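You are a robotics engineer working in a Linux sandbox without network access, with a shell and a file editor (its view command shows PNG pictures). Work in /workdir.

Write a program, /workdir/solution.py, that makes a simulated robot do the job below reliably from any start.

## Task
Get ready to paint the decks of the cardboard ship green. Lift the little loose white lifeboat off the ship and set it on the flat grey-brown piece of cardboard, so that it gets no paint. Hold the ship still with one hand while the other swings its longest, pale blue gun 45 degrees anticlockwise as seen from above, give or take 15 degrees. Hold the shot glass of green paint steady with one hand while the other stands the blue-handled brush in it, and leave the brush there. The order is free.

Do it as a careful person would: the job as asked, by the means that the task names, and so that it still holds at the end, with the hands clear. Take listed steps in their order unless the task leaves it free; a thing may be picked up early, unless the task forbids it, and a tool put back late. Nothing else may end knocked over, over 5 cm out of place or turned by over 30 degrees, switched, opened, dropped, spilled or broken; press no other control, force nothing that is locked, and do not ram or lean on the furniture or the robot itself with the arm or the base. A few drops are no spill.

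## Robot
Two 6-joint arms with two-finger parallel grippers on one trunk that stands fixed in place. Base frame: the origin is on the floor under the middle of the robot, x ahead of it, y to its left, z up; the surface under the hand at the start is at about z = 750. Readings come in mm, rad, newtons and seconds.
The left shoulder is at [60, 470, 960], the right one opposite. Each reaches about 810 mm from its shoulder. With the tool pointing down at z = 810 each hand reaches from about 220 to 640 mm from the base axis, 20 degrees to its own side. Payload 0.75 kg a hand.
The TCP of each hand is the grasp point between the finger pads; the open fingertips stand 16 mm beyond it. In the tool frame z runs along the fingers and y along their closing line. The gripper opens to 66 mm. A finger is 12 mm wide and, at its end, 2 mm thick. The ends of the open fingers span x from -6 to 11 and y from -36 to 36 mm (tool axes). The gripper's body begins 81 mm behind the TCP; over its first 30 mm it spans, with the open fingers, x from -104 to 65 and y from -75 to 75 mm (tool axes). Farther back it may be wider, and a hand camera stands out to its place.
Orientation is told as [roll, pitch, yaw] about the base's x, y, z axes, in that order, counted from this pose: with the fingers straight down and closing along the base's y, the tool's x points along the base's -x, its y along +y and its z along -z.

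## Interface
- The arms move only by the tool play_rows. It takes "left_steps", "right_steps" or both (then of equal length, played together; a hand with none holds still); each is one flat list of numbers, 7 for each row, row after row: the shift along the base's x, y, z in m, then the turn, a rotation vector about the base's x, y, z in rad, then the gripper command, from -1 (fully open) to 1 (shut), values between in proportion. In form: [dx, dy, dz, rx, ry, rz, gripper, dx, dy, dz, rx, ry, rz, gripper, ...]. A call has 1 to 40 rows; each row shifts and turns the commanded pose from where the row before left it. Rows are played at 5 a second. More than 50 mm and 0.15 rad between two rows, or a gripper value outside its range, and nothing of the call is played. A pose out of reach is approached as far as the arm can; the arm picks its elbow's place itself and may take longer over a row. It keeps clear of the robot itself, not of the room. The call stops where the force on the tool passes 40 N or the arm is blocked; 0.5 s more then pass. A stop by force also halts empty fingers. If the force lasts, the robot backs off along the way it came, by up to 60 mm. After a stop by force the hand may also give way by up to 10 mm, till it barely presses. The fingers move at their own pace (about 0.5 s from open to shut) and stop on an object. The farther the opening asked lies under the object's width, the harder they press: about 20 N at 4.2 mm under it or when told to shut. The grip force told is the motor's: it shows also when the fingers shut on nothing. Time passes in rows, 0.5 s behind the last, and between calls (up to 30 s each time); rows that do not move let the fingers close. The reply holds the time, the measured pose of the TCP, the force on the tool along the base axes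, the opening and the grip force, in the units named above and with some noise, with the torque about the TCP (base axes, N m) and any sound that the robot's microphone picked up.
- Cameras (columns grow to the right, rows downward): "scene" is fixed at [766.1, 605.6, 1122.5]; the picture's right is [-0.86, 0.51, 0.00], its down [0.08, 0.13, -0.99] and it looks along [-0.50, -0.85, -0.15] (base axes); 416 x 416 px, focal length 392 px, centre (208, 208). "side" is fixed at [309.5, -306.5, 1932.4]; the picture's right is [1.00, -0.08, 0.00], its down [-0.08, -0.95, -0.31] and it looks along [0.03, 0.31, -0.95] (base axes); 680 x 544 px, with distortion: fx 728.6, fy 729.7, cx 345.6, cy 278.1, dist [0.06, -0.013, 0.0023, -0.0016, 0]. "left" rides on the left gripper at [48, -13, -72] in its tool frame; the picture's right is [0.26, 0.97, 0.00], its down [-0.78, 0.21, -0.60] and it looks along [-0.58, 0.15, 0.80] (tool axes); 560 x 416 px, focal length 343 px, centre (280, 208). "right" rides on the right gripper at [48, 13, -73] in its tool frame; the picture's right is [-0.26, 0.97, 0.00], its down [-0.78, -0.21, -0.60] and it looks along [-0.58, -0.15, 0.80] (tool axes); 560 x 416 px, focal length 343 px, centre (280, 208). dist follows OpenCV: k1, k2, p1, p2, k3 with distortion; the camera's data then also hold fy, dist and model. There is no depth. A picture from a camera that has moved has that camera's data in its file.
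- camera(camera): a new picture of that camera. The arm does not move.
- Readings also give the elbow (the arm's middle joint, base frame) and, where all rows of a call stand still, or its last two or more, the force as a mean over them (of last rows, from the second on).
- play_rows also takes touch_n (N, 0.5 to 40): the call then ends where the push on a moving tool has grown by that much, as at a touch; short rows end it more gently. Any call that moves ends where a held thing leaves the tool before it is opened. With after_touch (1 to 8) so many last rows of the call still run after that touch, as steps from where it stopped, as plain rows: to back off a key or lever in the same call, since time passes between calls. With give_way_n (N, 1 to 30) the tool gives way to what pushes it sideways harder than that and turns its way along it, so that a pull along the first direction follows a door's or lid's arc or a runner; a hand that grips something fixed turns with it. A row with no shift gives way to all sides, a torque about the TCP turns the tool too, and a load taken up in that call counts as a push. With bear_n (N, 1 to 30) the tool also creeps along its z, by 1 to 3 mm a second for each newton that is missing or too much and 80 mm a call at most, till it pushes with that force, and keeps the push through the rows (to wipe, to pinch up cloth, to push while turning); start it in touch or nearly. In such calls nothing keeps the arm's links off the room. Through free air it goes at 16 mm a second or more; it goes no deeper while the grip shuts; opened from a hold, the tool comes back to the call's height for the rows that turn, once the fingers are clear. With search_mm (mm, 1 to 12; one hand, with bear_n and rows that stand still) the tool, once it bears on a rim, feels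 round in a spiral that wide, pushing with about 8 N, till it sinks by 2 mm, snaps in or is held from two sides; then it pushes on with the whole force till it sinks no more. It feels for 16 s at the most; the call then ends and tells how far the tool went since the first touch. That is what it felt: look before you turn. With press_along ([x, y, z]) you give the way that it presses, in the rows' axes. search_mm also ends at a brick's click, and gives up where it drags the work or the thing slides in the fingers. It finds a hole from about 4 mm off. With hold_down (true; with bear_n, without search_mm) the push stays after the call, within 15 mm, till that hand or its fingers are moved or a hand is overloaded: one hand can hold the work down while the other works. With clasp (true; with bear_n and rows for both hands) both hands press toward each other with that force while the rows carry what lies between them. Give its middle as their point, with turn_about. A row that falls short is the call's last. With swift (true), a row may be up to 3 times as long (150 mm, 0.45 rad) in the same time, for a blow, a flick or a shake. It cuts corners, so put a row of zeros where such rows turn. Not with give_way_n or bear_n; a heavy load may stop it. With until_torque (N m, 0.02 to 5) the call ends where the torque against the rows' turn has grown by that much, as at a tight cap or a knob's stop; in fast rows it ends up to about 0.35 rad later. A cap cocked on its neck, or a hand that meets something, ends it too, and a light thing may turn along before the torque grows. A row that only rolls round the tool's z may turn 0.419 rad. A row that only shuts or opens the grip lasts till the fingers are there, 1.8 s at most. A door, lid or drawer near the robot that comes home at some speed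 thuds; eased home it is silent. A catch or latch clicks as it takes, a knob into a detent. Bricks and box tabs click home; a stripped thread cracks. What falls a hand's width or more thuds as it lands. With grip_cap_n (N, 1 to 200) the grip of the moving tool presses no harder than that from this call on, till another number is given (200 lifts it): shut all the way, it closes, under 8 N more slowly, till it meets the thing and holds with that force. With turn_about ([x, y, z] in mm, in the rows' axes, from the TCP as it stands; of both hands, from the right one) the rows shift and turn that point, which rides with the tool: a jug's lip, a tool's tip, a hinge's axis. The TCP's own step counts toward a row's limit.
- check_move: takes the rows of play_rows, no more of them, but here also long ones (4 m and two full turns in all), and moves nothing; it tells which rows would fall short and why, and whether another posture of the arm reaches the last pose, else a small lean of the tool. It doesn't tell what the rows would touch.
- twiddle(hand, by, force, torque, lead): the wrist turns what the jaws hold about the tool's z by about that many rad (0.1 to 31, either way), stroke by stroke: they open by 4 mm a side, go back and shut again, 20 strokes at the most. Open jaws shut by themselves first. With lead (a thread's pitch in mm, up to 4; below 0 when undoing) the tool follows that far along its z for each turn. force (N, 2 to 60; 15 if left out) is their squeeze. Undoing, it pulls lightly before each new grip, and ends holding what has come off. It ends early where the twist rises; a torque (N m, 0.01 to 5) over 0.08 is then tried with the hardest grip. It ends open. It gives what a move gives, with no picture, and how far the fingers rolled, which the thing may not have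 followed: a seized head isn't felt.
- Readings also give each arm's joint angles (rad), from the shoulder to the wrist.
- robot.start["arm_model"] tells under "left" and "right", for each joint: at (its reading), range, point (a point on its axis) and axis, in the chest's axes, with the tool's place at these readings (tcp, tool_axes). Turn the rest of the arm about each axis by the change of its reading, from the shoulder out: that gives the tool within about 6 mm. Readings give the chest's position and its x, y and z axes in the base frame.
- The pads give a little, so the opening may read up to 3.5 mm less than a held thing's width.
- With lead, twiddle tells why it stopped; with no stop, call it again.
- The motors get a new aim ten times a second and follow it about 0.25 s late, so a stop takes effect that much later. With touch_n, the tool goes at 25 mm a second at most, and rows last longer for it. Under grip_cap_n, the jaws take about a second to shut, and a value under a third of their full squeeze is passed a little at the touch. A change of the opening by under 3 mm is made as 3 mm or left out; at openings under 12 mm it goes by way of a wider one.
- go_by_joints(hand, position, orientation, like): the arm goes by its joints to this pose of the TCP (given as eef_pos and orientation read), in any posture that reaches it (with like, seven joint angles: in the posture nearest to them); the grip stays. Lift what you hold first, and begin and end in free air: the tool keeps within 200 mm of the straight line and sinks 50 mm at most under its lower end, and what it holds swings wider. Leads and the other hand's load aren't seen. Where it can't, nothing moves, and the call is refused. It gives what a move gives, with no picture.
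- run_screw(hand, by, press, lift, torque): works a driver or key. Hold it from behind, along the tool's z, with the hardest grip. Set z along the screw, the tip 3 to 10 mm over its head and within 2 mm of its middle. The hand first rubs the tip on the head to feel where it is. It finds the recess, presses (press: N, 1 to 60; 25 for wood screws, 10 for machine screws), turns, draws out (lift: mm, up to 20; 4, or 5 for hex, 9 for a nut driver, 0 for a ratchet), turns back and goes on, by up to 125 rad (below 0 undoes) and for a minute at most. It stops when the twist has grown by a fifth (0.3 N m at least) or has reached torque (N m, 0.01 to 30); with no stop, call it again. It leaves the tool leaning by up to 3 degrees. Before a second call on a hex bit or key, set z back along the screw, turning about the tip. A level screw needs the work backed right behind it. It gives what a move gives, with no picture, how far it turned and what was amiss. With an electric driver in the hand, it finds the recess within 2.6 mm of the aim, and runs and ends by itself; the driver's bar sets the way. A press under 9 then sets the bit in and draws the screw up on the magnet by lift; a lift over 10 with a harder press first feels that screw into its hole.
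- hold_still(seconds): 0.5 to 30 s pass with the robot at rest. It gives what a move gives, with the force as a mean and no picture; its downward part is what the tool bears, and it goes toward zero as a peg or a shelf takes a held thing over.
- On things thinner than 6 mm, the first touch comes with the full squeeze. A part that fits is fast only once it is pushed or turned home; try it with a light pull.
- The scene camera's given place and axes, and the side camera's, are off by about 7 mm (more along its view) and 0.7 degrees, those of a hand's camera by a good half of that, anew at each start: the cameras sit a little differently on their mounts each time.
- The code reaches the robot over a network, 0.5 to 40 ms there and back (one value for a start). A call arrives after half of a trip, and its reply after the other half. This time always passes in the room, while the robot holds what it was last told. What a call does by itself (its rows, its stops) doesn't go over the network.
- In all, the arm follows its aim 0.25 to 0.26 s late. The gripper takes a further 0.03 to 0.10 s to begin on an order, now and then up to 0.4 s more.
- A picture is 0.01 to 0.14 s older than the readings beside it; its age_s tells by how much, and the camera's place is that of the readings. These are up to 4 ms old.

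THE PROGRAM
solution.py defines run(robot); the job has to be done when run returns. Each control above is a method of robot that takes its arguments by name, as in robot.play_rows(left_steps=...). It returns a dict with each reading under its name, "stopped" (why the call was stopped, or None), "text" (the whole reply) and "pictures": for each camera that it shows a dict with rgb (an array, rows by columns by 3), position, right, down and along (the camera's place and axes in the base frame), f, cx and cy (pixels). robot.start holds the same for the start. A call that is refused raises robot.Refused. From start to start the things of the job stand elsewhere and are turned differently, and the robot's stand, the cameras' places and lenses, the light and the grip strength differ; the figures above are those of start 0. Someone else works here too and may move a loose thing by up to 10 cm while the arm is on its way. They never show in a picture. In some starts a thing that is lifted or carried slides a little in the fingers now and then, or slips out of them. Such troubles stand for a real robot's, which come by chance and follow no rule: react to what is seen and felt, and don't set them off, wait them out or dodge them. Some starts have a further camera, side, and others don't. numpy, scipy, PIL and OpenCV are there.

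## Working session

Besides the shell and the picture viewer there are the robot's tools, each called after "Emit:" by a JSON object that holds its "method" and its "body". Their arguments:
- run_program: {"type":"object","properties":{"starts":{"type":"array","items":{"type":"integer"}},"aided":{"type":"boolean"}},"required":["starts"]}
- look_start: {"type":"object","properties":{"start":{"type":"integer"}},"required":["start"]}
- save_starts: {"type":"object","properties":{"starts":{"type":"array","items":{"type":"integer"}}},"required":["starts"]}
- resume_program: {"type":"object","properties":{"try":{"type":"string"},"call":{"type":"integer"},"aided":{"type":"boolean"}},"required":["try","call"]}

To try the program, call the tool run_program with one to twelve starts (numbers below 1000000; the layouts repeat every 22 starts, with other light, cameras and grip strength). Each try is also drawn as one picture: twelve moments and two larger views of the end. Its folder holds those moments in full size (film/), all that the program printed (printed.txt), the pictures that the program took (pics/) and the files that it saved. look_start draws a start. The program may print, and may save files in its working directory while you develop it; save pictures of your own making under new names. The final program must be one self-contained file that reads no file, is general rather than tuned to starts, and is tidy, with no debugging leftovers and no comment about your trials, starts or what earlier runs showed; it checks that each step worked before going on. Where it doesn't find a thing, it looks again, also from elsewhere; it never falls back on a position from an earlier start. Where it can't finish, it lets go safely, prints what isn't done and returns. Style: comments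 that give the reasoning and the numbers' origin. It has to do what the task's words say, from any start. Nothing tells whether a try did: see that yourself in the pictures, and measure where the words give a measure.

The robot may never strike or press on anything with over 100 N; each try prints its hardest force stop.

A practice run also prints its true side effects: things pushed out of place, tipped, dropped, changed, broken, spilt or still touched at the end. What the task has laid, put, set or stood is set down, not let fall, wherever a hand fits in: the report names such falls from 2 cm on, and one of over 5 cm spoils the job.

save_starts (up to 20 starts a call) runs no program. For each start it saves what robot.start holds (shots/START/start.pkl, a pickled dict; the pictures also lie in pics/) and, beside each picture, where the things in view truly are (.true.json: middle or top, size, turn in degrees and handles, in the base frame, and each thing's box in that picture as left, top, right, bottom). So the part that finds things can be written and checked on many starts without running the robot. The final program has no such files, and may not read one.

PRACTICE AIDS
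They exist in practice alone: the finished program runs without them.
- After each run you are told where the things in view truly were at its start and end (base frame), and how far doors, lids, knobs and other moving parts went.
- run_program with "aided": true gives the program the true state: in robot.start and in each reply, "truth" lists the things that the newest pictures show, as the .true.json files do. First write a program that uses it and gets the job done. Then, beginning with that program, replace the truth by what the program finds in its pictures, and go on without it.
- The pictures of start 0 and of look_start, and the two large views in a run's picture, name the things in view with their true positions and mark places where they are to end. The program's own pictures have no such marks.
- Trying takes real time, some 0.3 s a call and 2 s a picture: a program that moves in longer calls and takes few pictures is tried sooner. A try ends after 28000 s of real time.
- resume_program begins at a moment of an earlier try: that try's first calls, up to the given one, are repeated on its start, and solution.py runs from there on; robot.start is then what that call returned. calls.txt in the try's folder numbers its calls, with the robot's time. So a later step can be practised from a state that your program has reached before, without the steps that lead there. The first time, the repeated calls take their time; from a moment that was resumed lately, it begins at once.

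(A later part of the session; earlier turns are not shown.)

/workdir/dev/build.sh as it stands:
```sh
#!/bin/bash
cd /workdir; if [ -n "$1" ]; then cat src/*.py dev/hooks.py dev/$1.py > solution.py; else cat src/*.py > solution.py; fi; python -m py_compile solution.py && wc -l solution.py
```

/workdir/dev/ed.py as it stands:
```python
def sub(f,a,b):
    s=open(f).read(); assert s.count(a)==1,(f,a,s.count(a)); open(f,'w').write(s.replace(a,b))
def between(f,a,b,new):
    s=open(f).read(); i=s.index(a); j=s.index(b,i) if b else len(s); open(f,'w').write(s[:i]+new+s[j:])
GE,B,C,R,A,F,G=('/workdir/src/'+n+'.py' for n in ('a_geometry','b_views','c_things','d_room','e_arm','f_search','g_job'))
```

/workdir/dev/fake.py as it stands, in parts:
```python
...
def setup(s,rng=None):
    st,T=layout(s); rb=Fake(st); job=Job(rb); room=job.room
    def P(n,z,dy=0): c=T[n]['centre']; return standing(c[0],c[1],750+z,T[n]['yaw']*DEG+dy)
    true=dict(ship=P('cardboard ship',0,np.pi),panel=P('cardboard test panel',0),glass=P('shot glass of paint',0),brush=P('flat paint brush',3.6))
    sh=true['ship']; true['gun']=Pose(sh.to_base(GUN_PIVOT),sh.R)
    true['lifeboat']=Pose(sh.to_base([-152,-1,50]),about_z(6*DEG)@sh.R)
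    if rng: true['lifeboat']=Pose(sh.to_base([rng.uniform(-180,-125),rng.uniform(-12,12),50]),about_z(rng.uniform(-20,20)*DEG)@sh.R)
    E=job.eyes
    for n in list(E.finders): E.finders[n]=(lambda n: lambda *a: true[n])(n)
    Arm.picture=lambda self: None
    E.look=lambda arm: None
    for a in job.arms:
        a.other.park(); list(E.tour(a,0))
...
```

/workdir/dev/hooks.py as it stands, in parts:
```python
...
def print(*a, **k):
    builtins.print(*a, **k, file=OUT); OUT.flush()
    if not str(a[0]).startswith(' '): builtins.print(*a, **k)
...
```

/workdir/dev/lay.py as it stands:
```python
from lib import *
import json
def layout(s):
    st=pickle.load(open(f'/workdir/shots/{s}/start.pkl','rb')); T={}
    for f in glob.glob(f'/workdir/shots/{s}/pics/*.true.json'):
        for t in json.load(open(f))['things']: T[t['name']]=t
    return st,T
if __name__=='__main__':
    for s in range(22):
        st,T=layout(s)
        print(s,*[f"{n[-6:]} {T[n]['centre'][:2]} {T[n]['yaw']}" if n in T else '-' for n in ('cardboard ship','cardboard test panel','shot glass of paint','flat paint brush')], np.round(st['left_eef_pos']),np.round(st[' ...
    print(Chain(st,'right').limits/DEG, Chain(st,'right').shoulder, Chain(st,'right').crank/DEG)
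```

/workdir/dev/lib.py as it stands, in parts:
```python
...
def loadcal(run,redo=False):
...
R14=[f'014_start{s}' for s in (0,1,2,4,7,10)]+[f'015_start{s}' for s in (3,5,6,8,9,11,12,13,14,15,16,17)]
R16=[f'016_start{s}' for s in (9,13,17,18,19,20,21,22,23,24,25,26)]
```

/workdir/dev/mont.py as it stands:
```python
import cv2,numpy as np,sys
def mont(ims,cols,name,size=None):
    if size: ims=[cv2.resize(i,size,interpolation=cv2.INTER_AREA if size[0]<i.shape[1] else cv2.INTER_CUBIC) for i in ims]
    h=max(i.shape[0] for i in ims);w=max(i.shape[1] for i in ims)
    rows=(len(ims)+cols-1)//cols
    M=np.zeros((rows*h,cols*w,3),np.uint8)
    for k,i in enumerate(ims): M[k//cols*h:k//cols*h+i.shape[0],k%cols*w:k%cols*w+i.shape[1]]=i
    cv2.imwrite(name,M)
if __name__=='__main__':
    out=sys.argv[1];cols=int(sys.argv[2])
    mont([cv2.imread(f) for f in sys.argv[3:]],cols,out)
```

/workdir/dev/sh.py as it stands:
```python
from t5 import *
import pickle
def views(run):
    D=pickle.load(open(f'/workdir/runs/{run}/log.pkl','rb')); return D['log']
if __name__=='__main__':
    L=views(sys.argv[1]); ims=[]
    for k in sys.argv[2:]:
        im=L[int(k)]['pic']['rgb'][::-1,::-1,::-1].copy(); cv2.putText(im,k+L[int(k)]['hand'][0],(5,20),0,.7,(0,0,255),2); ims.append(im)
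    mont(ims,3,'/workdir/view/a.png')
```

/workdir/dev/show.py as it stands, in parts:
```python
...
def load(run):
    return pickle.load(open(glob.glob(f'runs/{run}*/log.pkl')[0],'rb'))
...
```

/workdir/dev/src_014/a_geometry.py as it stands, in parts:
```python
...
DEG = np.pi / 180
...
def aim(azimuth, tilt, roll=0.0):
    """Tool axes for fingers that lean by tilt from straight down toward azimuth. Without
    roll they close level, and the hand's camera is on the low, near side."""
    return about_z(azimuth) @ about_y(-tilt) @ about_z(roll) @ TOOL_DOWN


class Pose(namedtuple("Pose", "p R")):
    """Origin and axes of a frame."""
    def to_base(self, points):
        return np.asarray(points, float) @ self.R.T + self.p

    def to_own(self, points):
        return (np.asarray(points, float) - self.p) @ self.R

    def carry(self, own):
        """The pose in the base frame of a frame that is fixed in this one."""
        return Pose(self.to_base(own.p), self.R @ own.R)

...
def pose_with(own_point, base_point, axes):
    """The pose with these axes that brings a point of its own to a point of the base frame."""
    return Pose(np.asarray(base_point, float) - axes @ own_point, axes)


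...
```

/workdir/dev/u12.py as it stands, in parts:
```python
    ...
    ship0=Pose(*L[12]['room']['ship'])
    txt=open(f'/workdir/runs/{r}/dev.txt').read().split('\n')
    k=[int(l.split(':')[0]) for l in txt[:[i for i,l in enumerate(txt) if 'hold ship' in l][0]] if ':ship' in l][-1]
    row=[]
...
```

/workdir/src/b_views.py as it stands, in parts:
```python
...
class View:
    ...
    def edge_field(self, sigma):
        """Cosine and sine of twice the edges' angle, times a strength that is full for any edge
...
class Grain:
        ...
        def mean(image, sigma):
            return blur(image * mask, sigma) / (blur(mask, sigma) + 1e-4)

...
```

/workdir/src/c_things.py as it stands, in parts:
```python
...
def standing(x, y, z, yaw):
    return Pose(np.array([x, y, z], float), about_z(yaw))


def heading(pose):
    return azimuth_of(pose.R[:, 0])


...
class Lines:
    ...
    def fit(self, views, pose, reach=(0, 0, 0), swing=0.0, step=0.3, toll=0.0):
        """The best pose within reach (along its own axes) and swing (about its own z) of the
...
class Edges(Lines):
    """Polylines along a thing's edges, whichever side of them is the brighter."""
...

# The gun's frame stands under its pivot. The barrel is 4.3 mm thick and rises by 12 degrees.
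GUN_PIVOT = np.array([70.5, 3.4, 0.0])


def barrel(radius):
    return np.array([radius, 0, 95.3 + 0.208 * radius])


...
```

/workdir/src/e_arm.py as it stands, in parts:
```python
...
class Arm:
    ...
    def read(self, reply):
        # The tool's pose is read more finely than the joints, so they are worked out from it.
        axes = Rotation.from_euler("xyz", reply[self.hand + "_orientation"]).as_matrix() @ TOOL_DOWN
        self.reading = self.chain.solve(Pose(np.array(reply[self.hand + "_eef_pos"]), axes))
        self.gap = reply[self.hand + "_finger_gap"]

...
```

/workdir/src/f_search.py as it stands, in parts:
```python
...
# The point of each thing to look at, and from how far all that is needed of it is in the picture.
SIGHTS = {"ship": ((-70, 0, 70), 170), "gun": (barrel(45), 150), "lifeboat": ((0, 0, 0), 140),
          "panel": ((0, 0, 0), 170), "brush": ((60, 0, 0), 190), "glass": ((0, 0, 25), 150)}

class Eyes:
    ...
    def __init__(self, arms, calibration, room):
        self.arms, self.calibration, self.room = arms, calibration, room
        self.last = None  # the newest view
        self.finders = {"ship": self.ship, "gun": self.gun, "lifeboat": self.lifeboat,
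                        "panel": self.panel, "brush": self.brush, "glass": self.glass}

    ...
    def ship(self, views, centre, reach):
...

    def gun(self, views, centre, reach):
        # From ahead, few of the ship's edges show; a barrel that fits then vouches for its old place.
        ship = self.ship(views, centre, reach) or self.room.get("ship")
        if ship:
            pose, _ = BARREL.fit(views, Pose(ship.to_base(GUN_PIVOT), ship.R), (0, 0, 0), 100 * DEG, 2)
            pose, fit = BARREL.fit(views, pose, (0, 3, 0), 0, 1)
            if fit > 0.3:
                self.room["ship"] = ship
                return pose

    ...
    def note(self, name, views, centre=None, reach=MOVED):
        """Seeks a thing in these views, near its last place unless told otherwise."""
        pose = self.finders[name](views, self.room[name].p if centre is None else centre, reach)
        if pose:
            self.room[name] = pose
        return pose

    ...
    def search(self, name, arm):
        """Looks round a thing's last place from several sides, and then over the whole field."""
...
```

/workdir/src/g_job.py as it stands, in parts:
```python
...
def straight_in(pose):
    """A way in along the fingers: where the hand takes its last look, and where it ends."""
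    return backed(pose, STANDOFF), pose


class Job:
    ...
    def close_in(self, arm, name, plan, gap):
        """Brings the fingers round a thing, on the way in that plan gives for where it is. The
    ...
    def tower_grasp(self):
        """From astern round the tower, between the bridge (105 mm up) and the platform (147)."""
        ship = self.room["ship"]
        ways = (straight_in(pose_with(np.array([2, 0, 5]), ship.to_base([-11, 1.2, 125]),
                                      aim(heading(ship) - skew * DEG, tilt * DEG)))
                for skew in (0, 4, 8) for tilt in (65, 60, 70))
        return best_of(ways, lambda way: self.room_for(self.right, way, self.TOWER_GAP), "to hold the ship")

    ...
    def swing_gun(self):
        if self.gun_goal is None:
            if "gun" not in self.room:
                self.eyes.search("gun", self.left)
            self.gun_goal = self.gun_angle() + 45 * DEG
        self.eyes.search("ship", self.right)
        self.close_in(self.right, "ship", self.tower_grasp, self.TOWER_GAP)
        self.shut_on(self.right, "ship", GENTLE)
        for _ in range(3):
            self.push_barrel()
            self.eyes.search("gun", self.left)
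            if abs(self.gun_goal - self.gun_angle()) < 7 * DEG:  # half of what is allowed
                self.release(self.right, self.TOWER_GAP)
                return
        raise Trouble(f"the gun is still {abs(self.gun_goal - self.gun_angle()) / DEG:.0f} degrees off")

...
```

View /workdir/view/a.png

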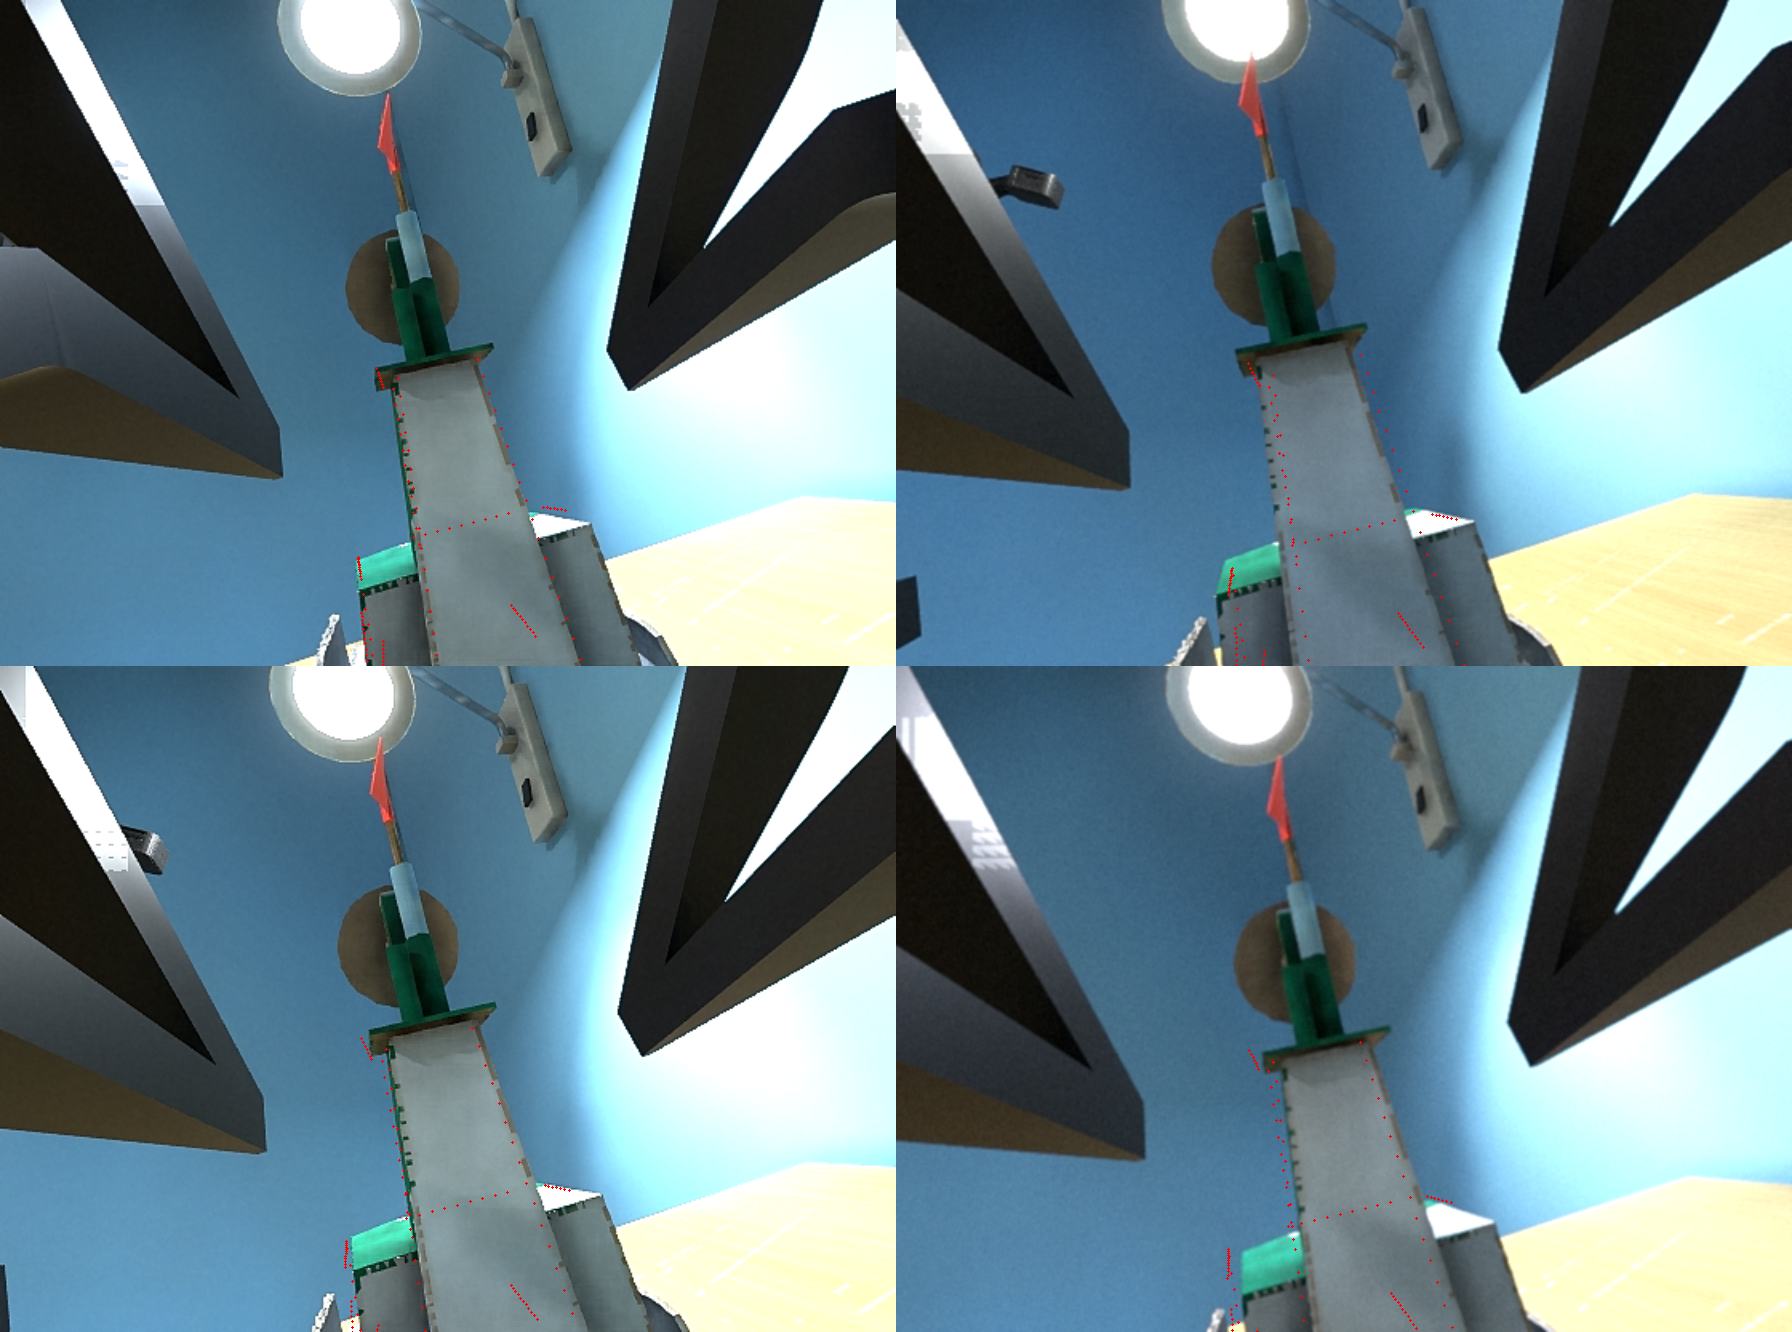

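```bash
cd /workdir/dev && cat > u13.py <<'E'
from lib import *
S=[]
for r in R14+R16:
    cal,V,D=loadcal(r); L=D['log']
    ship0=Pose(*L[12]['room']['ship'])
    txt=open(f'/workdir/runs/{r}/dev.txt').read().split('\n')
    k=[int(l.split(':')[0]) for l in txt[:[i for i,l in enumerate(txt) if 'hold ship' in l][0]] if ':ship' in l][-1]
    v=V[k]; f=v.edge_field(1.0); v.edge_field=(lambda f: lambda s: f)(f); S.append((v,ship0))
def mk(x): return Edges([[(-22.5,x[0],95),(-18.5,x[1],140)],[(-23.7,x[2],95),(-21.3,x[3],140)]],2)
def tot(x):
    M=mk(x); return np.array([M.fit([v],s,(0,6,0),0,.35)[1] for v,s in S])
x=np.array([14.3,10.5,-11.4,-8.]); best=tot(x).mean(); print(best)
for st in (.8,.4,.4,.2):
    for k in range(4):
        for d in (st,-st):
            y=x.copy(); y[k]+=d; f=tot(y).mean()
            if f>best: best,x=f,y; break
M=mk(x); print(x,best,np.sort(tot(x))[:6])
for v,s in S: del v.edge_field
print(np.array([s.to_own(M.fit([v],s,(0,6,0),0,1)[0].p)[1] for v,s in S]))
print(np.sort([M.fit([v],s,(0,6,0),0,1)[1] for v,s in S])[:6])
for off in ((0,14),(0,-14),(0,25),(0,-25),(8,0),(-8,0),(20,0),(-20,0)): print(off,np.percentile([M.fit([v],s.carry(standing(*off,0,0)),(0,6,0),0,1)[1] for v,s in S],[50,100]))
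E
time python u13.py
```

```text
0.6622583890781542
[ 14.5  11.7 -11.4  -8.4] 0.7548509294323758 [0.63 0.68 0.68 0.69 0.7  0.71]
[-1.75 -0.5  -1.75 -1.25 -0.75  1.    2.75  0.25  0.    1.    2.   -1.    0.    3.75  1.25 -0.25 -0.75  0.    0.75  2.   -0.25  0.5  -1.25  0.75  0.25 -2.   -0.25 -1.25  3.   -1.  ]
[0.73 0.74 0.75 0.76 0.77 0.78]
(0, 14) [0.15 0.21]
(0, -14) [0.23 0.33]
(0, 25) [0.2  0.27]
(0, -25) [0.24 0.33]
(8, 0) [0.71 0.76]
(-8, 0) [0.47 0.68]
(20, 0) [0.57 0.65]
(-20, 0) [0.47 0.56]
real	0m15.660s
user	0m15.143s
sys	0m0.459s
```

```bash
cd /workdir/dev && python - <<'E'
from ed import *
sub(C,'''], 4)

# The gun's frame''','''], 4)
TOWER_EDGES = Edges([[(-22.5, 14.5, 95), (-18.5, 11.7, 140)], [(-23.7, -11.4, 95), (-21.3, -8.4, 140)]], 2)

# The gun's frame''')
sub(F,'''    def gun(self, views''','''    def tower(self, views, centre, reach):
        """From close astern it hides the rest of the ship. Its pose is the ship's, shifted to fit."""
        pose, fit = TOWER_EDGES.fit(views, self.room["ship"], (0, 6, 0), 0, 1)
        return pose if fit > 0.6 else self.note("ship", views)

    def gun(self, views''')
sub(F,'''        self.finders = {"ship": self.ship, "gun": self.gun, "lifeboat": self.lifeboat,
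''','''        self.finders = {"ship": self.ship, "tower": self.tower, "gun": self.gun, "lifeboat": self.lifeboat,
''')
sub(F,'''SIGHTS = {"ship": ((-70, 0, 70), 170), "gun": (barrel(45), 150), "lifeboat": ((0, 0, 0), 140),
          "panel": ((0, 0, 0), 170), "brush": ((60, 0, 0), 190), "glass": ((0, 0, 25), 150)}''','''SIGHTS = {"ship": ((-70, 0, 70), 170), "tower": ((-70, 0, 70), 170), "gun": (barrel(45), 150),
          "lifeboat": ((0, 0, 0), 140), "panel": ((0, 0, 0), 170), "brush": ((60, 0, 0), 190),
          "glass": ((0, 0, 25), 150)}''')
sub(G,'''        ship = self.room["ship"]
        ways = (straight_in(pose_with(np.array([2, 0, 5]), ship.to_base([-11, 1.2, 125]),
                                      aim(heading(ship) - skew * DEG, tilt * DEG)))''','''        tower = self.room["tower"]
        ways = (straight_in(pose_with(np.array([2, 0, 5]), tower.to_base([-11, 1.5, 125]),
                                      aim(heading(tower) - skew * DEG, tilt * DEG)))''')
sub(G,'''        self.eyes.search("ship", self.right)
        self.close_in(self.right, "ship", self.tower_grasp, self.TOWER_GAP)
''','''        self.room["tower"] = self.eyes.search("ship", self.right)
        self.close_in(self.right, "tower", self.tower_grasp, self.TOWER_GAP)
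''')
sub('/workdir/dev/fake.py','''true['gun']=Pose(sh.to_base(GUN_PIVOT),sh.R)''','''true['gun']=Pose(sh.to_base(GUN_PIVOT),sh.R); true['tower']=sh''')
E
python fake.py swing_gun 0,1; ./build.sh r1
```

```text
0 | 130s 71 calls cpu0.2
1 | 128s 70 calls cpu0.2
1695 solution.py
```

Emit:
{"method": "run_program", "body": {"starts": [27,28,29,30,31,32,33,34,35,36,37,38], "aided": true}}

```text
start 27: the program ran to its end; ended at 331 s after 211 calls; force stops 0; side effects: none; picture: runs/017_start27/film.png
truly, at the start (base frame, mm): lifeboat middle [520.0, -118.0, 806.0], turned -90.0 degrees; cardboard test panel middle [270.0, -147.0, 751.0], turned -169.0 degrees; cardboard ship middle [535.0, 34.0, 843.0], turned -96.0 degrees; gun turret middle [543.0, 121.0, 849.0], turned to 0.0 degrees (shut 0.0, open 70.0); shot glass of paint middle [336.0, 113.0, 775.0], turned -11.0 degrees; flat paint brush middle [409.0, -113.0, 754.0], turned 83.0 degrees; red flag middle [534.0, 12.0, 938.0], turned -96.0 degrees; sponge middle [455.0, -325.0, 766.0]
truly, at the end (base frame, mm): lifeboat middle [272.0, -143.0, 757.0], turned -76.0 degrees; cardboard test panel middle [270.0, -147.0, 751.0], turned -169.0 degrees; cardboard ship middle [534.0, 34.0, 843.0], turned -96.0 degrees; gun turret middle [534.0, 118.0, 849.0], turned to 41.9 degrees (shut 0.0, open 70.0); shot glass of paint middle [337.0, 112.0, 775.0], turned -11.0 degrees; flat paint brush middle [285.0, 104.0, 867.0], turned 10.0 degrees; round paint brush middle [415.0, -496.0, 753.0], turned 88.0 degrees; red paint pot cap middle [510.0, -515.0, 798.0], turned -90.0 degrees; empty shot glass middle [490.0, -425.0, 775.0], turned -90.0 degrees; red paint pot middle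 [510.0, -515.0, 775.0], turned -90.0 degrees; sponge middle [455.0, -325.0, 766.0]; dryer switch middle [515.0, -716.0, 800.0], slid to -0.0 (shut 0.0, open 22.0); grey paint pot cap middle [620.0, -500.0, 798.0], turned -90.0 degrees; rinse jar middle [590.0, -360.0, 792.0], turned -90.0 degrees
truly, parts that move: gun turret turns from 0 (shut) to 70 (open) degrees: 0 at the start, -0.6 to 42.1 on the way, 41.9 at the end; dryer switch slides from 0 (shut) to 22 (open) mm: -0 at the start, -0 to -0 on the way, -0 at the end; lamp arm turns from 0 (shut) to 35 (open) degrees: 0 at the start, 0 to 0 on the way, 0 at the end
All three steps are done and checked.

start 28: the program ran to its end; ended at 332 s after 210 calls; force stops 0; side effects: none; picture: runs/017_start28/film.png
truly, at the start (base frame, mm): lifeboat middle [520.0, -168.0, 806.0], turned -90.0 degrees; cardboard test panel middle [233.0, -1.0, 751.0], turned -168.0 degrees; cardboard ship middle [535.0, -16.0, 843.0], turned -96.0 degrees; gun turret middle [543.0, 71.0, 849.0], turned to 0.0 degrees (shut 0.0, open 70.0); shot glass of paint middle [357.0, 138.0, 775.0], turned -162.0 degrees; flat paint brush middle [409.0, -163.0, 754.0], turned 83.0 degrees; dryer switch middle [515.0, -766.0, 800.0], slid to -0.0 (shut 0.0, open 22.0); red paint pot cap middle [510.0, -565.0, 798.0], turned -90.0 degrees; red flag middle [534.0, -38.0, 938.0], turned -96.0 degrees; round paint brush middle [415.0, -546.0, 753.0], turned 88.0 degrees; red paint pot middle [510.0, -565.0, 775.0], turned -90.0 degrees; hair dryer middle [536.0, -723.0, 778.0], turned -90.0 degrees; empty shot glass middle [490.0, -475.0, 775.0], turned -90.0 degrees; grey paint pot cap middle [620.0, -550.0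, 798.0], turned -90.0 degrees; grey paint pot middle [620.0, -550.0, 775.0], turned -90.0 degrees
truly, at the end (base frame, mm): lifeboat middle [237.0, 3.0, 757.0], turned -55.0 degrees; cardboard test panel middle [233.0, -1.0, 751.0], turned -168.0 degrees; cardboard ship middle [534.0, -15.0, 843.0], turned -95.0 degrees; gun turret middle [531.0, 68.0, 849.0], turned to 45.9 degrees (shut 0.0, open 70.0); shot glass of paint middle [358.0, 138.0, 775.0], turned -163.0 degrees; flat paint brush middle [306.0, 128.0, 867.0], turned 10.0 degrees; round paint brush middle [415.0, -546.0, 753.0], turned 88.0 degrees; red paint pot cap middle [510.0, -565.0, 798.0], turned -90.0 degrees; empty shot glass middle [490.0, -475.0, 775.0], turned -90.0 degrees; sponge middle [455.0, -375.0, 766.0]; red paint pot middle [510.0, -565.0, 775.0], turned -90.0 degrees; rinse jar middle [590.0, -410.0, 792.0], turned -90.0 degrees; grey paint pot cap middle [620.0, -550.0, 798.0], turned -90.0 degrees
truly, parts that move: gun turret turns from 0 (shut) to 70 (open) degrees: 0 at the start, 0 to 46 on the way, 45.9 at the end; dryer switch slides from 0 (shut) to 22 (open) mm: -0 at the start, -0 to -0 on the way, -0 at the end; lamp arm turns from 0 (shut) to 35 (open) degrees: 0 at the start, 0 to 0 on the way, 0 at the end
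All three steps are done and checked.

start 29: the program ran to its end; ended at 346 s after 221 calls; force stops 0; side effects: none; picture: runs/017_start29/film.png
truly, at the start (base frame, mm): lifeboat middle [520.0, -168.0, 806.0], turned -90.0 degrees; cardboard test panel middle [229.0, -161.0, 751.0], turned 0.0 degrees; cardboard ship middle [535.0, -16.0, 843.0], turned -96.0 degrees; gun turret middle [543.0, 71.0, 849.0], turned to 0.0 degrees (shut 0.0, open 70.0); shot glass of paint middle [330.0, -27.0, 775.0], turned 86.0 degrees; flat paint brush middle [342.0, -274.0, 754.0], turned -3.0 degrees; red flag middle [534.0, -38.0, 938.0], turned -96.0 degrees; sponge middle [455.0, -375.0, 766.0]
truly, at the end (base frame, mm): lifeboat middle [232.0, -158.0, 757.0], turned -52.0 degrees; cardboard test panel middle [229.0, -161.0, 751.0], turned 0.0 degrees; cardboard ship middle [535.0, -16.0, 843.0], turned -96.0 degrees; gun turret middle [533.0, 67.0, 849.0], turned to 45.2 degrees (shut 0.0, open 70.0); shot glass of paint middle [332.0, -27.0, 775.0], turned 87.0 degrees; flat paint brush middle [278.0, -10.0, 863.0], turned -19.0 degrees; round paint brush middle [415.0, -546.0, 753.0], turned 88.0 degrees; red paint pot cap middle [510.0, -565.0, 798.0], turned -90.0 degrees; empty shot glass middle [490.0, -475.0, 775.0], turned -90.0 degrees; sponge middle [455.0, -375.0, 766.0]; red paint pot middle [510.0, -565.0, 775.0], turned -90.0 degrees; rinse jar middle [590.0, -410.0, 792.0], turned -90.0 degrees; grey paint pot cap middle [620.0, -550.0, 798.0], turned -90.0 degrees; lamp arm middle [634.0, 368.0, 1353.0], turned to 0.0 degrees (shut 0.0, open 35.0)
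truly, parts that move: gun turret turns from 0 (shut) to 70 (open) degrees: 0 at the start, -0.1 to 45.2 on the way, 45.2 at the end; lamp arm turns from 0 (shut) to 35 (open) degrees: 0 at the start, 0 to 0 on the way, 0 at the end
All three steps are done and checked.

start 30: the program ran to its end; ended at 337 s after 216 calls; force stops 0; side effects: none; picture: runs/017_start30/film.png
truly, at the start (base frame, mm): lifeboat middle [570.0, -168.0, 806.0], turned -90.0 degrees; cardboard test panel middle [280.0, -97.0, 751.0], turned -38.0 degrees; cardboard ship middle [585.0, -16.0, 843.0], turned -96.0 degrees; gun turret middle [593.0, 71.0, 849.0], turned to 0.0 degrees (shut 0.0, open 70.0); shot glass of paint middle [402.0, 108.0, 775.0], turned 14.0 degrees; flat paint brush middle [425.0, -131.0, 754.0], turned -95.0 degrees; red flag middle [584.0, -38.0, 938.0], turned -96.0 degrees
truly, at the end (base frame, mm): lifeboat middle [280.0, -96.0, 757.0], turned -60.0 degrees; cardboard test panel middle [280.0, -97.0, 751.0], turned -38.0 degrees; cardboard ship middle [586.0, -16.0, 843.0], turned -96.0 degrees; gun turret middle [584.0, 68.0, 849.0], turned to 44.0 degrees (shut 0.0, open 70.0); shot glass of paint middle [404.0, 108.0, 775.0], turned 14.0 degrees; flat paint brush middle [352.0, 86.0, 863.0], turned 24.0 degrees; round paint brush middle [465.0, -546.0, 753.0], turned 88.0 degrees; sponge middle [505.0, -375.0, 766.0]; red paint pot cap middle [560.0, -565.0, 798.0], turned -90.0 degrees; empty shot glass middle [540.0, -475.0, 775.0], turned -90.0 degrees; red paint pot middle [560.0, -565.0, 775.0], turned -90.0 degrees
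truly, parts that move: gun turret turns from 0 (shut) to 70 (open) degrees: 0 at the start, -0.3 to 44.1 on the way, 44 at the end; lamp arm turns from 0 (shut) to 35 (open) degrees: 0 at the start, 0 to 0 on the way, 0 at the end
All three steps are done and checked.

start 31: the program ran to its end; ended at 343 s after 222 calls; force stops 0; side effects: none; picture: runs/017_start31/film.png
truly, at the start (base frame, mm): lifeboat middle [570.0, -118.0, 806.0], turned -90.0 degrees; cardboard test panel middle [228.0, 25.0, 751.0], turned 53.0 degrees; cardboard ship middle [585.0, 34.0, 843.0], turned -96.0 degrees; gun turret middle [593.0, 121.0, 849.0], turned to 0.0 degrees (shut 0.0, open 70.0); shot glass of paint middle [369.0, 161.0, 775.0], turned 179.0 degrees; flat paint brush middle [408.0, -10.0, 754.0], turned 80.0 degrees; red flag middle [584.0, 12.0, 938.0], turned -96.0 degrees
truly, at the end (base frame, mm): lifeboat middle [232.0, 30.0, 757.0], turned -54.0 degrees; cardboard test panel middle [229.0, 26.0, 751.0], turned 53.0 degrees; cardboard ship middle [582.0, 34.0, 843.0], turned -97.0 degrees; gun turret middle [582.0, 117.0, 849.0], turned to 44.7 degrees (shut 0.0, open 70.0); shot glass of paint middle [372.0, 160.0, 775.0], turned 177.0 degrees; flat paint brush middle [320.0, 152.0, 868.0], turned 9.0 degrees; round paint brush middle [465.0, -496.0, 753.0], turned 88.0 degrees; red paint pot cap middle [560.0, -515.0, 798.0], turned -90.0 degrees; empty shot glass middle [540.0, -425.0, 775.0], turned -90.0 degrees; sponge middle [505.0, -325.0, 766.0]; red paint pot middle [560.0, -515.0, 775.0], turned -90.0 degrees
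truly, parts that move: gun turret turns from 0 (shut) to 70 (open) degrees: 0 at the start, -0.1 to 44.7 on the way, 44.7 at the end; lamp arm turns from 0 (shut) to 35 (open) degrees: 0 at the start, 0 to 0 on the way, 0 at the end; dryer switch slides from 0 (shut) to 22 (open) mm: -0 at the start, -0 to -0 on the way, -0 at the end
All three steps are done and checked.

start 32: the program ran to its end; ended at 333 s after 209 calls; force stops 0; side effects: none; picture: runs/017_start32/film.png
truly, at the start (base frame, mm): lifeboat middle [570.0, -168.0, 806.0], turned -90.0 degrees; cardboard test panel middle [296.0, -85.0, 751.0], turned -31.0 degrees; cardboard ship middle [585.0, -16.0, 843.0], turned -96.0 degrees; gun turret middle [593.0, 71.0, 849.0], turned to 0.0 degrees (shut 0.0, open 70.0); shot glass of paint middle [436.0, 150.0, 775.0], turned -173.0 degrees; flat paint brush middle [459.0, -163.0, 754.0], turned 83.0 degrees; red flag middle [584.0, -38.0, 938.0], turned -96.0 degrees
truly, at the end (base frame, mm): lifeboat middle [294.0, -87.0, 757.0], turned -61.0 degrees; cardboard test panel middle [296.0, -85.0, 751.0], turned -31.0 degrees; cardboard ship middle [586.0, -16.0, 843.0], turned -95.0 degrees; gun turret middle [584.0, 68.0, 849.0], turned to 42.8 degrees (shut 0.0, open 70.0); shot glass of paint middle [436.0, 150.0, 775.0], turned -173.0 degrees; flat paint brush middle [383.0, 148.0, 867.0], turned 2.0 degrees; round paint brush middle [465.0, -546.0, 753.0], turned 88.0 degrees; red paint pot cap middle [560.0, -565.0, 798.0], turned -90.0 degrees; empty shot glass middle [540.0, -475.0, 775.0], turned -90.0 degrees; sponge middle [505.0, -375.0, 766.0]; red paint pot middle [560.0, -565.0, 775.0],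 turned -90.0 degrees
truly, parts that move: gun turret turns from 0 (shut) to 70 (open) degrees: 0 at the start, -0.2 to 42.8 on the way, 42.8 at the end; lamp arm turns from 0 (shut) to 35 (open) degrees: 0 at the start, 0 to 0 on the way, 0 at the end
All three steps are done and checked.

start 33: the program ran to its end; ended at 335 s after 210 calls; force stops 0; side effects: none; picture: runs/017_start33/film.png
truly, at the start (base frame, mm): lifeboat middle [520.0, -168.0, 806.0], turned -90.0 degrees; cardboard test panel middle [264.0, -170.0, 751.0], turned 32.0 degrees; cardboard ship middle [535.0, -16.0, 843.0], turned -96.0 degrees; gun turret middle [543.0, 71.0, 849.0], turned to 0.0 degrees (shut 0.0, open 70.0); shot glass of paint middle [370.0, 14.0, 775.0], turned -143.0 degrees; flat paint brush middle [409.0, -163.0, 754.0], turned 83.0 degrees; red flag middle [534.0, -38.0, 938.0], turned -96.0 degrees; sponge middle [455.0, -375.0, 766.0]
truly, at the end (base frame, mm): lifeboat middle [265.0, -168.0, 757.0], turned -68.0 degrees; cardboard test panel middle [264.0, -170.0, 751.0], turned 32.0 degrees; cardboard ship middle [536.0, -16.0, 843.0], turned -96.0 degrees; gun turret middle [534.0, 68.0, 849.0], turned to 45.6 degrees (shut 0.0, open 70.0); shot glass of paint middle [373.0, 14.0, 775.0], turned -144.0 degrees; flat paint brush middle [320.0, 4.0, 867.0], turned 10.0 degrees; round paint brush middle [415.0, -546.0, 753.0], turned 88.0 degrees; red paint pot cap middle [510.0, -565.0, 798.0], turned -90.0 degrees; empty shot glass middle [490.0, -475.0, 775.0], turned -90.0 degrees; sponge middle [455.0, -375.0, 766.0]; red paint pot middle [510.0, -565.0, 775.0], turned -90.0 degrees; lamp arm middle [634.0,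 368.0, 1353.0], turned to 0.0 degrees (shut 0.0, open 35.0); rinse jar middle [590.0, -410.0, 792.0], turned -90.0 degrees; grey paint pot cap middle [620.0, -550.0, 798.0], turned -90.0 degrees
truly, parts that move: gun turret turns from 0 (shut) to 70 (open) degrees: 0 at the start, -0.3 to 45.9 on the way, 45.6 at the end; lamp arm turns from 0 (shut) to 35 (open) degrees: 0 at the start, 0 to 0 on the way, 0 at the end
All three steps are done and checked.

start 34: the program ran to its end; ended at 327 s after 207 calls; force stops 0; side effects: none; picture: runs/017_start34/film.png
truly, at the start (base frame, mm): lifeboat middle [570.0, -118.0, 806.0], turned -90.0 degrees; cardboard test panel middle [269.0, -11.0, 751.0], turned -137.0 degrees; cardboard ship middle [585.0, 34.0, 843.0], turned -96.0 degrees; gun turret middle [593.0, 121.0, 849.0], turned to 0.0 degrees (shut 0.0, open 70.0); shot glass of paint middle [447.0, 119.0, 775.0], turned -80.0 degrees; flat paint brush middle [397.0, -104.0, 754.0], turned 85.0 degrees; red flag middle [584.0, 12.0, 938.0], turned -96.0 degrees
truly, at the end (base frame, mm): lifeboat middle [269.0, -11.0, 757.0], turned -60.0 degrees; cardboard test panel middle [269.0, -11.0, 751.0], turned -137.0 degrees; cardboard ship middle [585.0, 34.0, 843.0], turned -96.0 degrees; gun turret middle [583.0, 118.0, 849.0], turned to 44.8 degrees (shut 0.0, open 70.0); shot glass of paint middle [448.0, 119.0, 775.0], turned -80.0 degrees; flat paint brush middle [396.0, 138.0, 864.0], turned -23.0 degrees; round paint brush middle [465.0, -496.0, 753.0], turned 88.0 degrees; red paint pot cap middle [560.0, -515.0, 798.0], turned -90.0 degrees; empty shot glass middle [540.0, -425.0, 775.0], turned -90.0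 degrees; sponge middle [505.0, -325.0, 766.0]; red paint pot middle [560.0, -515.0, 775.0], turned -90.0 degrees
truly, parts that move: gun turret turns from 0 (shut) to 70 (open) degrees: 0 at the start, 0 to 44.8 on the way, 44.8 at the end; lamp arm turns from 0 (shut) to 35 (open) degrees: 0 at the start, 0 to 0 on the way, 0 at the end
All three steps are done and checked.

start 35: the program ran to its end; ended at 339 s after 219 calls; force stops 0; side effects: none; picture: runs/017_start35/film.png
truly, at the start (base frame, mm): lifeboat middle [520.0, -168.0, 806.0], turned -90.0 degrees; cardboard test panel middle [243.0, 45.0, 751.0], turned 110.0 degrees; cardboard ship middle [535.0, -16.0, 843.0], turned -96.0 degrees; gun turret middle [543.0, 71.0, 849.0], turned to 0.0 degrees (shut 0.0, open 70.0); shot glass of paint middle [362.0, 30.0, 775.0], turned -172.0 degrees; flat paint brush middle [388.0, -180.0, 754.0], turned 102.0 degrees; red flag middle [534.0, -38.0, 938.0], turned -96.0 degrees; dryer switch middle [515.0, -766.0, 800.0], slid to -0.0 (shut 0.0, open 22.0); red paint pot cap middle [510.0, -565.0, 798.0], turned -90.0 degrees; round paint brush middle [415.0, -546.0, 753.0], turned 88.0 degrees; hair dryer middle [536.0, -723.0, 778.0], turned -90.0 degrees; empty shot glass middle [490.0, -475.0, 775.0], turned -90.0 degrees
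truly, at the end (base frame, mm): lifeboat middle [244.0, 46.0, 757.0], turned -61.0 degrees; cardboard test panel middle [243.0, 45.0, 751.0], turned 110.0 degrees; cardboard ship middle [536.0, -15.0, 843.0], turned -96.0 degrees; gun turret middle [535.0, 69.0, 849.0], turned to 41.1 degrees (shut 0.0, open 70.0); shot glass of paint middle [361.0, 30.0, 775.0], turned -172.0 degrees; flat paint brush middle [308.0, 29.0, 868.0], turned 1.0 degrees; round paint brush middle [415.0, -546.0, 753.0], turned 88.0 degrees; red paint pot cap middle [510.0, -565.0, 798.0], turned -90.0 degrees; empty shot glass middle [490.0, -475.0, 775.0], turned -90.0 degrees; sponge middle [455.0, -375.0, 766.0]; red paint pot middle [510.0, -565.0, 775.0], turned -90.0 degrees; rinse jar middle [590.0, -410.0, 792.0], turned -90.0 degrees; grey paint pot cap middle [620.0, -550.0, 798.0], turned -90.0 degrees; lamp arm middle [634.0, 368.0, 1353.0], turned to 0.0 degrees (shut 0.0, open 35.0)
truly, parts that move: gun turret turns from 0 (shut) to 70 (open) degrees: 0 at the start, 0 to 41.1 on the way, 41.1 at the end; dryer switch slides from 0 (shut) to 22 (open) mm: -0 at the start, -0 to -0 on the way, -0 at the end; lamp arm turns from 0 (shut) to 35 (open) degrees: 0 at the start, 0 to 0 on the way, 0 at the end
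All three steps are done and checked.

start 36: the program ran to its end; ended at 332 s after 210 calls; force stops 0; side effects: none; picture: runs/017_start36/film.png
truly, at the start (base frame, mm): lifeboat middle [520.0, -168.0, 806.0], turned -90.0 degrees; cardboard test panel middle [292.0, -221.0, 751.0], turned 12.0 degrees; cardboard ship middle [535.0, -16.0, 843.0], turned -96.0 degrees; gun turret middle [543.0, 71.0, 849.0], turned to 0.0 degrees (shut 0.0, open 70.0); shot glass of paint middle [401.0, 63.0, 775.0], turned -28.0 degrees; flat paint brush middle [410.0, -163.0, 754.0], turned 83.0 degrees; red flag middle [534.0, -38.0, 938.0], turned -96.0 degrees; sponge middle [455.0, -375.0, 766.0]
truly, at the end (base frame, mm): lifeboat middle [292.0, -222.0, 757.0], turned -76.0 degrees; cardboard test panel middle [292.0, -221.0, 751.0], turned 12.0 degrees; cardboard ship middle [535.0, -17.0, 843.0], turned -96.0 degrees; gun turret middle [534.0, 67.0, 849.0], turned to 43.8 degrees (shut 0.0, open 70.0); shot glass of paint middle [406.0, 63.0, 775.0], turned -26.0 degrees; flat paint brush middle [353.0, 64.0, 867.0], turned -2.0 degrees; round paint brush middle [415.0, -546.0, 753.0], turned 88.0 degrees; red paint pot cap middle [510.0, -565.0, 798.0], turned -90.0 degrees; empty shot glass middle [490.0, -475.0, 775.0], turned -90.0 degrees; sponge middle [455.0, -375.0, 766.0]; red paint pot middle [510.0, -565.0, 775.0], turned -90.0 degrees; rinse jar middle [590.0, -410.0, 792.0], turned -90.0 degrees; grey paint pot cap middle [620.0, -550.0, 798.0], turned -90.0 degrees
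truly, parts that move: gun turret turns from 0 (shut) to 70 (open) degrees: 0 at the start, -0.8 to 43.8 on the way, 43.8 at the end; lamp arm turns from 0 (shut) to 35 (open) degrees: 0 at the start, 0 to 0 on the way, 0 at the end
All three steps are done and checked.

start 37: the program ran to its end; ended at 329 s after 208 calls; force stops 0; side effects: none; picture: runs/017_start37/film.png
truly, at the start (base frame, mm): lifeboat middle [570.0, -118.0, 806.0], turned -90.0 degrees; cardboard test panel middle [273.0, -124.0, 751.0], turned -81.0 degrees; cardboard ship middle [585.0, 34.0, 843.0], turned -96.0 degrees; gun turret middle [593.0, 121.0, 849.0], turned to 0.0 degrees (shut 0.0, open 70.0); shot glass of paint middle [375.0, 48.0, 775.0], turned 33.0 degrees; flat paint brush middle [463.0, -129.0, 754.0], turned 91.0 degrees; red flag middle [584.0, 12.0, 938.0], turned -96.0 degrees; sponge middle [505.0, -325.0, 766.0]
truly, at the end (base frame, mm): lifeboat middle [270.0, -126.0, 757.0], turned -65.0 degrees; cardboard test panel middle [273.0, -124.0, 751.0], turned -81.0 degrees; cardboard ship middle [585.0, 34.0, 843.0], turned -96.0 degrees; gun turret middle [583.0, 118.0, 849.0], turned to 43.9 degrees (shut 0.0, open 70.0); shot glass of paint middle [376.0, 47.0, 775.0], turned 33.0 degrees; flat paint brush middle [324.0, 40.0, 868.0], turned 10.0 degrees; round paint brush middle [465.0, -496.0, 753.0], turned 88.0 degrees; red paint pot cap middle [560.0, -515.0, 798.0], turned -90.0 degrees; empty shot glass middle [540.0, -425.0, 775.0], turned -90.0 degrees; red paint pot middle [560.0, -515.0, 775.0], turned -90.0 degrees; sponge middle [505.0, -325.0, 766.0]
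truly, parts that move: gun turret turns from 0 (shut) to 70 (open) degrees: 0 at the start, -0.2 to 43.9 on the way, 43.9 at the end; lamp arm turns from 0 (shut) to 35 (open) degrees: 0 at the start, 0 to 0 on the way, 0 at the end; dryer switch slides from 0 (shut) to 22 (open) mm: -0 at the start, -0 to -0 on the way, -0 at the end
All three steps are done and checked.

start 38: the program ran to its end; ended at 326 s after 206 calls; force stops 0; side effects: none; picture: runs/017_start38/film.png
truly, at the start (base frame, mm): lifeboat middle [520.0, -118.0, 806.0], turned -90.0 degrees; cardboard test panel middle [255.0, -182.0, 751.0], turned -40.0 degrees; cardboard ship middle [535.0, 34.0, 843.0], turned -96.0 degrees; gun turret middle [543.0, 121.0, 849.0], turned to 0.0 degrees (shut 0.0, open 70.0); shot glass of paint middle [402.0, 130.0, 775.0], turned -58.0 degrees; flat paint brush middle [383.0, -61.0, 754.0], turned 89.0 degrees; red flag middle [534.0, 12.0, 938.0], turned -96.0 degrees; sponge middle [455.0, -325.0, 766.0]
truly, at the end (base frame, mm): lifeboat middle [253.0, -185.0, 757.0], turned -69.0 degrees; cardboard test panel middle [255.0, -182.0, 751.0], turned -40.0 degrees; cardboard ship middle [535.0, 34.0, 843.0], turned -95.0 degrees; gun turret middle [533.0, 118.0, 849.0], turned to 45.0 degrees (shut 0.0, open 70.0); shot glass of paint middle [403.0, 130.0, 775.0], turned -57.0 degrees; flat paint brush middle [351.0, 122.0, 868.0], turned 8.0 degrees; round paint brush middle [415.0, -496.0, 753.0], turned 88.0 degrees; red paint pot cap middle [510.0, -515.0, 798.0], turned -90.0 degrees; empty shot glass middle [490.0, -425.0, 775.0], turned -90.0 degrees; red paint pot middle [510.0, -515.0, 775.0], turned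 -90.0 degrees; sponge middle [455.0, -325.0, 766.0]; grey paint pot cap middle [620.0, -500.0, 798.0], turned -90.0 degrees; rinse jar middle [590.0, -360.0, 792.0], turned -90.0 degrees
truly, parts that move: gun turret turns from 0 (shut) to 70 (open) degrees: 0 at the start, -0.1 to 45 on the way, 45 at the end; lamp arm turns from 0 (shut) to 35 (open) degrees: 0 at the start, 0 to 0 on the way, 0 at the end
All three steps are done and checked.
```

```bash
cd /workdir && python dev/sm.py 017
```

```text
27 | n26 lift g0 s0 tilt17 tip[10.0] | 13:lifeboat moved 26,-14 | 15.1 | 14.6 | turn 0.3 | shift f0.47 [ 0.8 -0.2 -3.4] | shift f0.46 [ 2.4  0.3 -4.3]
28 | n25 lift g1 s0 tilt5 tip[16.0] | 15.1 | 15.1 | turn 2.2 | shift f0.37 [ 0.4 -0.1 -6.1] | miss r 1.7 -0.5 1.5 | shift f0.46 [ 2.2  0.7 -6.1]
29 | n26 lift g1 s1 tilt6 tip[13.0] | 13:lifeboat moved 26,-15 | 14.8 | 14.8 | turn 6.3 | shift f0.48 [  0.1   0.  -12.4] | shift f0.53 [ 1.9  0.2 -5.5]
30 | n26 lift g1 s0 tilt2 tip[6.0] | 15.1 | 15.1 | 20:brush moved -46,30 | turn -6.8 | shift f0.34 [ 3.1 -0.5  2.2] | miss r 2.6 -1.7 1.1 | shift f0.47 [ 2.5  0.1 -5.9]
31 | n27 lift g1 s0 tilt20 tip[14.0] | 13:lifeboat moved 26,-13 | 15.0 | 14.4 | turn 1.4 | shift f0.37 [ 1.4 -0.3 -9. ] | shift f0.46 [ 3.1  0.4 -5.5]
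32 | n25 lift g1 s0 tilt8 tip[9.0] | 15.3 | 15.0 | turn 0.5 | miss r 0.3 0.3 -2.6 | shift f0.56 [-0.7  0.  -1.9] | shift f0.51 [ 2.2  0.  -4.5]
33 | n25 lift g1 s0 tilt6 tip[11.0] | 15.2 | 15.0 | turn 0.5 | shift f0.46 [ 0.7  0.2 -2.4] | shift f0.49 [ 2.8  0.5 -5. ]
34 | n25 lift g1 s0 tilt2 tip[15.0] | 15.0 | 15.0 | miss l 1.8 -1.3 0.4 | turn 6.7 | shift f0.47 [ 0.   0.  -5.6] | shift f0.49 [ 2.7 -0.  -7.9]
35 | n26 lift g1 s1 tilt16 tip[9.0] | 13:lifeboat moved 27,1 | 15.0 | 14.6 | turn 3.5 | shift f0.48 [-0.8  0.   0.7] | shift f0.53 [ 2.3 -0.1 -3.2]
36 | n25 lift g0 s0 tilt2 tip[9.0] | 15.1 | 15.1 | turn 0.4 | shift f0.46 [-0.7 -0.2 -1.9] | shift f0.51 [ 2.7  0.1 -3.7]
37 | n25 lift g1 s0 tilt2 tip[9.0] | 15.1 | 15.1 | turn 4.8 | shift f0.47 [ 0.  0. -3.] | shift f0.51 [ 1.   0.4 -3.7]
38 | n25 lift g1 s0 tilt2 tip[11.0] | 15.2 | 15.2 | turn 0.6 | shift f0.48 [ 1.1  0.2 -4.5] | shift f0.45 [ 0.5  0.3 -3.6]
```

```bash
cd /workdir/dev && cat >> lib.py <<'E'
R17=[f'017_start{s}' for s in range(27,39)]
E
cat > u14.py <<'E'
from sh import *
ims=[]
for r in ('017_start29','017_start30','017_start34','017_start37','016_start17','017_start36'):
    D=pickle.load(open(f'/workdir/runs/{r}/log.pkl','rb')); L=D['log']
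    k=[k for k,e in enumerate(L) if e['hand']=='right' and e['gap']<9][0]
    b=[t['truth']['flat paint brush'] for t in D['trace'] if t['n'] in (k,k+1) and t['hand']=='right' and 'flat paint brush' in t['truth']]
    print(r,[(x['tilt'],x['yaw']) for x in b[-8:]])
    im=L[k]['pic']['rgb'][::-1,::-1,::-1][200:,200:460].copy(); im=cv2.resize(np.clip(im*1.5,0,255).astype(np.uint8),None,fx=2,fy=2); cv2.putText(im,r[4:]+' '+str(k),(5,20),0,.7,(0,0,255),2); ims.append(im)
mont(ims,3,'/workdir/view/a.png')
E
python u14.py
```

```text
017_start29 [(93, 37.0), (90, -98.0), (90, -103.0), (83, -92.0), (83, -92.0), (84, -88.0), (83, -89.0), (84, -89.0)]
017_start30 [(70, -77.0), (90, -86.0), (90, -90.0), (97, 89.0), (96, 92.0), (96, 93.0), (97, 94.0), (97, 93.0)]
017_start34 [(76, -4.0), (89, -93.0), (89, -101.0), (83, -94.0), (83, -89.0), (83, -88.0), (83, -90.0), (83, -90.0)]
017_start37 [(73, 4.0), (89, -99.0), (89, -97.0), (89, -74.0), (89, -80.0), (89, -78.0), (90, -109.0), (90, -92.0)]
016_start17 [(92, 37.0), (90, -101.0), (90, -103.0), (89, -100.0), (89, -107.0), (90, -136.0), (90, -135.0), (89, -98.0)]
017_start36 [(89, -97.0), (89, -99.0), (89, -105.0), (90, -85.0), (90, -38.0), (89, -102.0), (90, -81.0), (90, -63.0)]
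```

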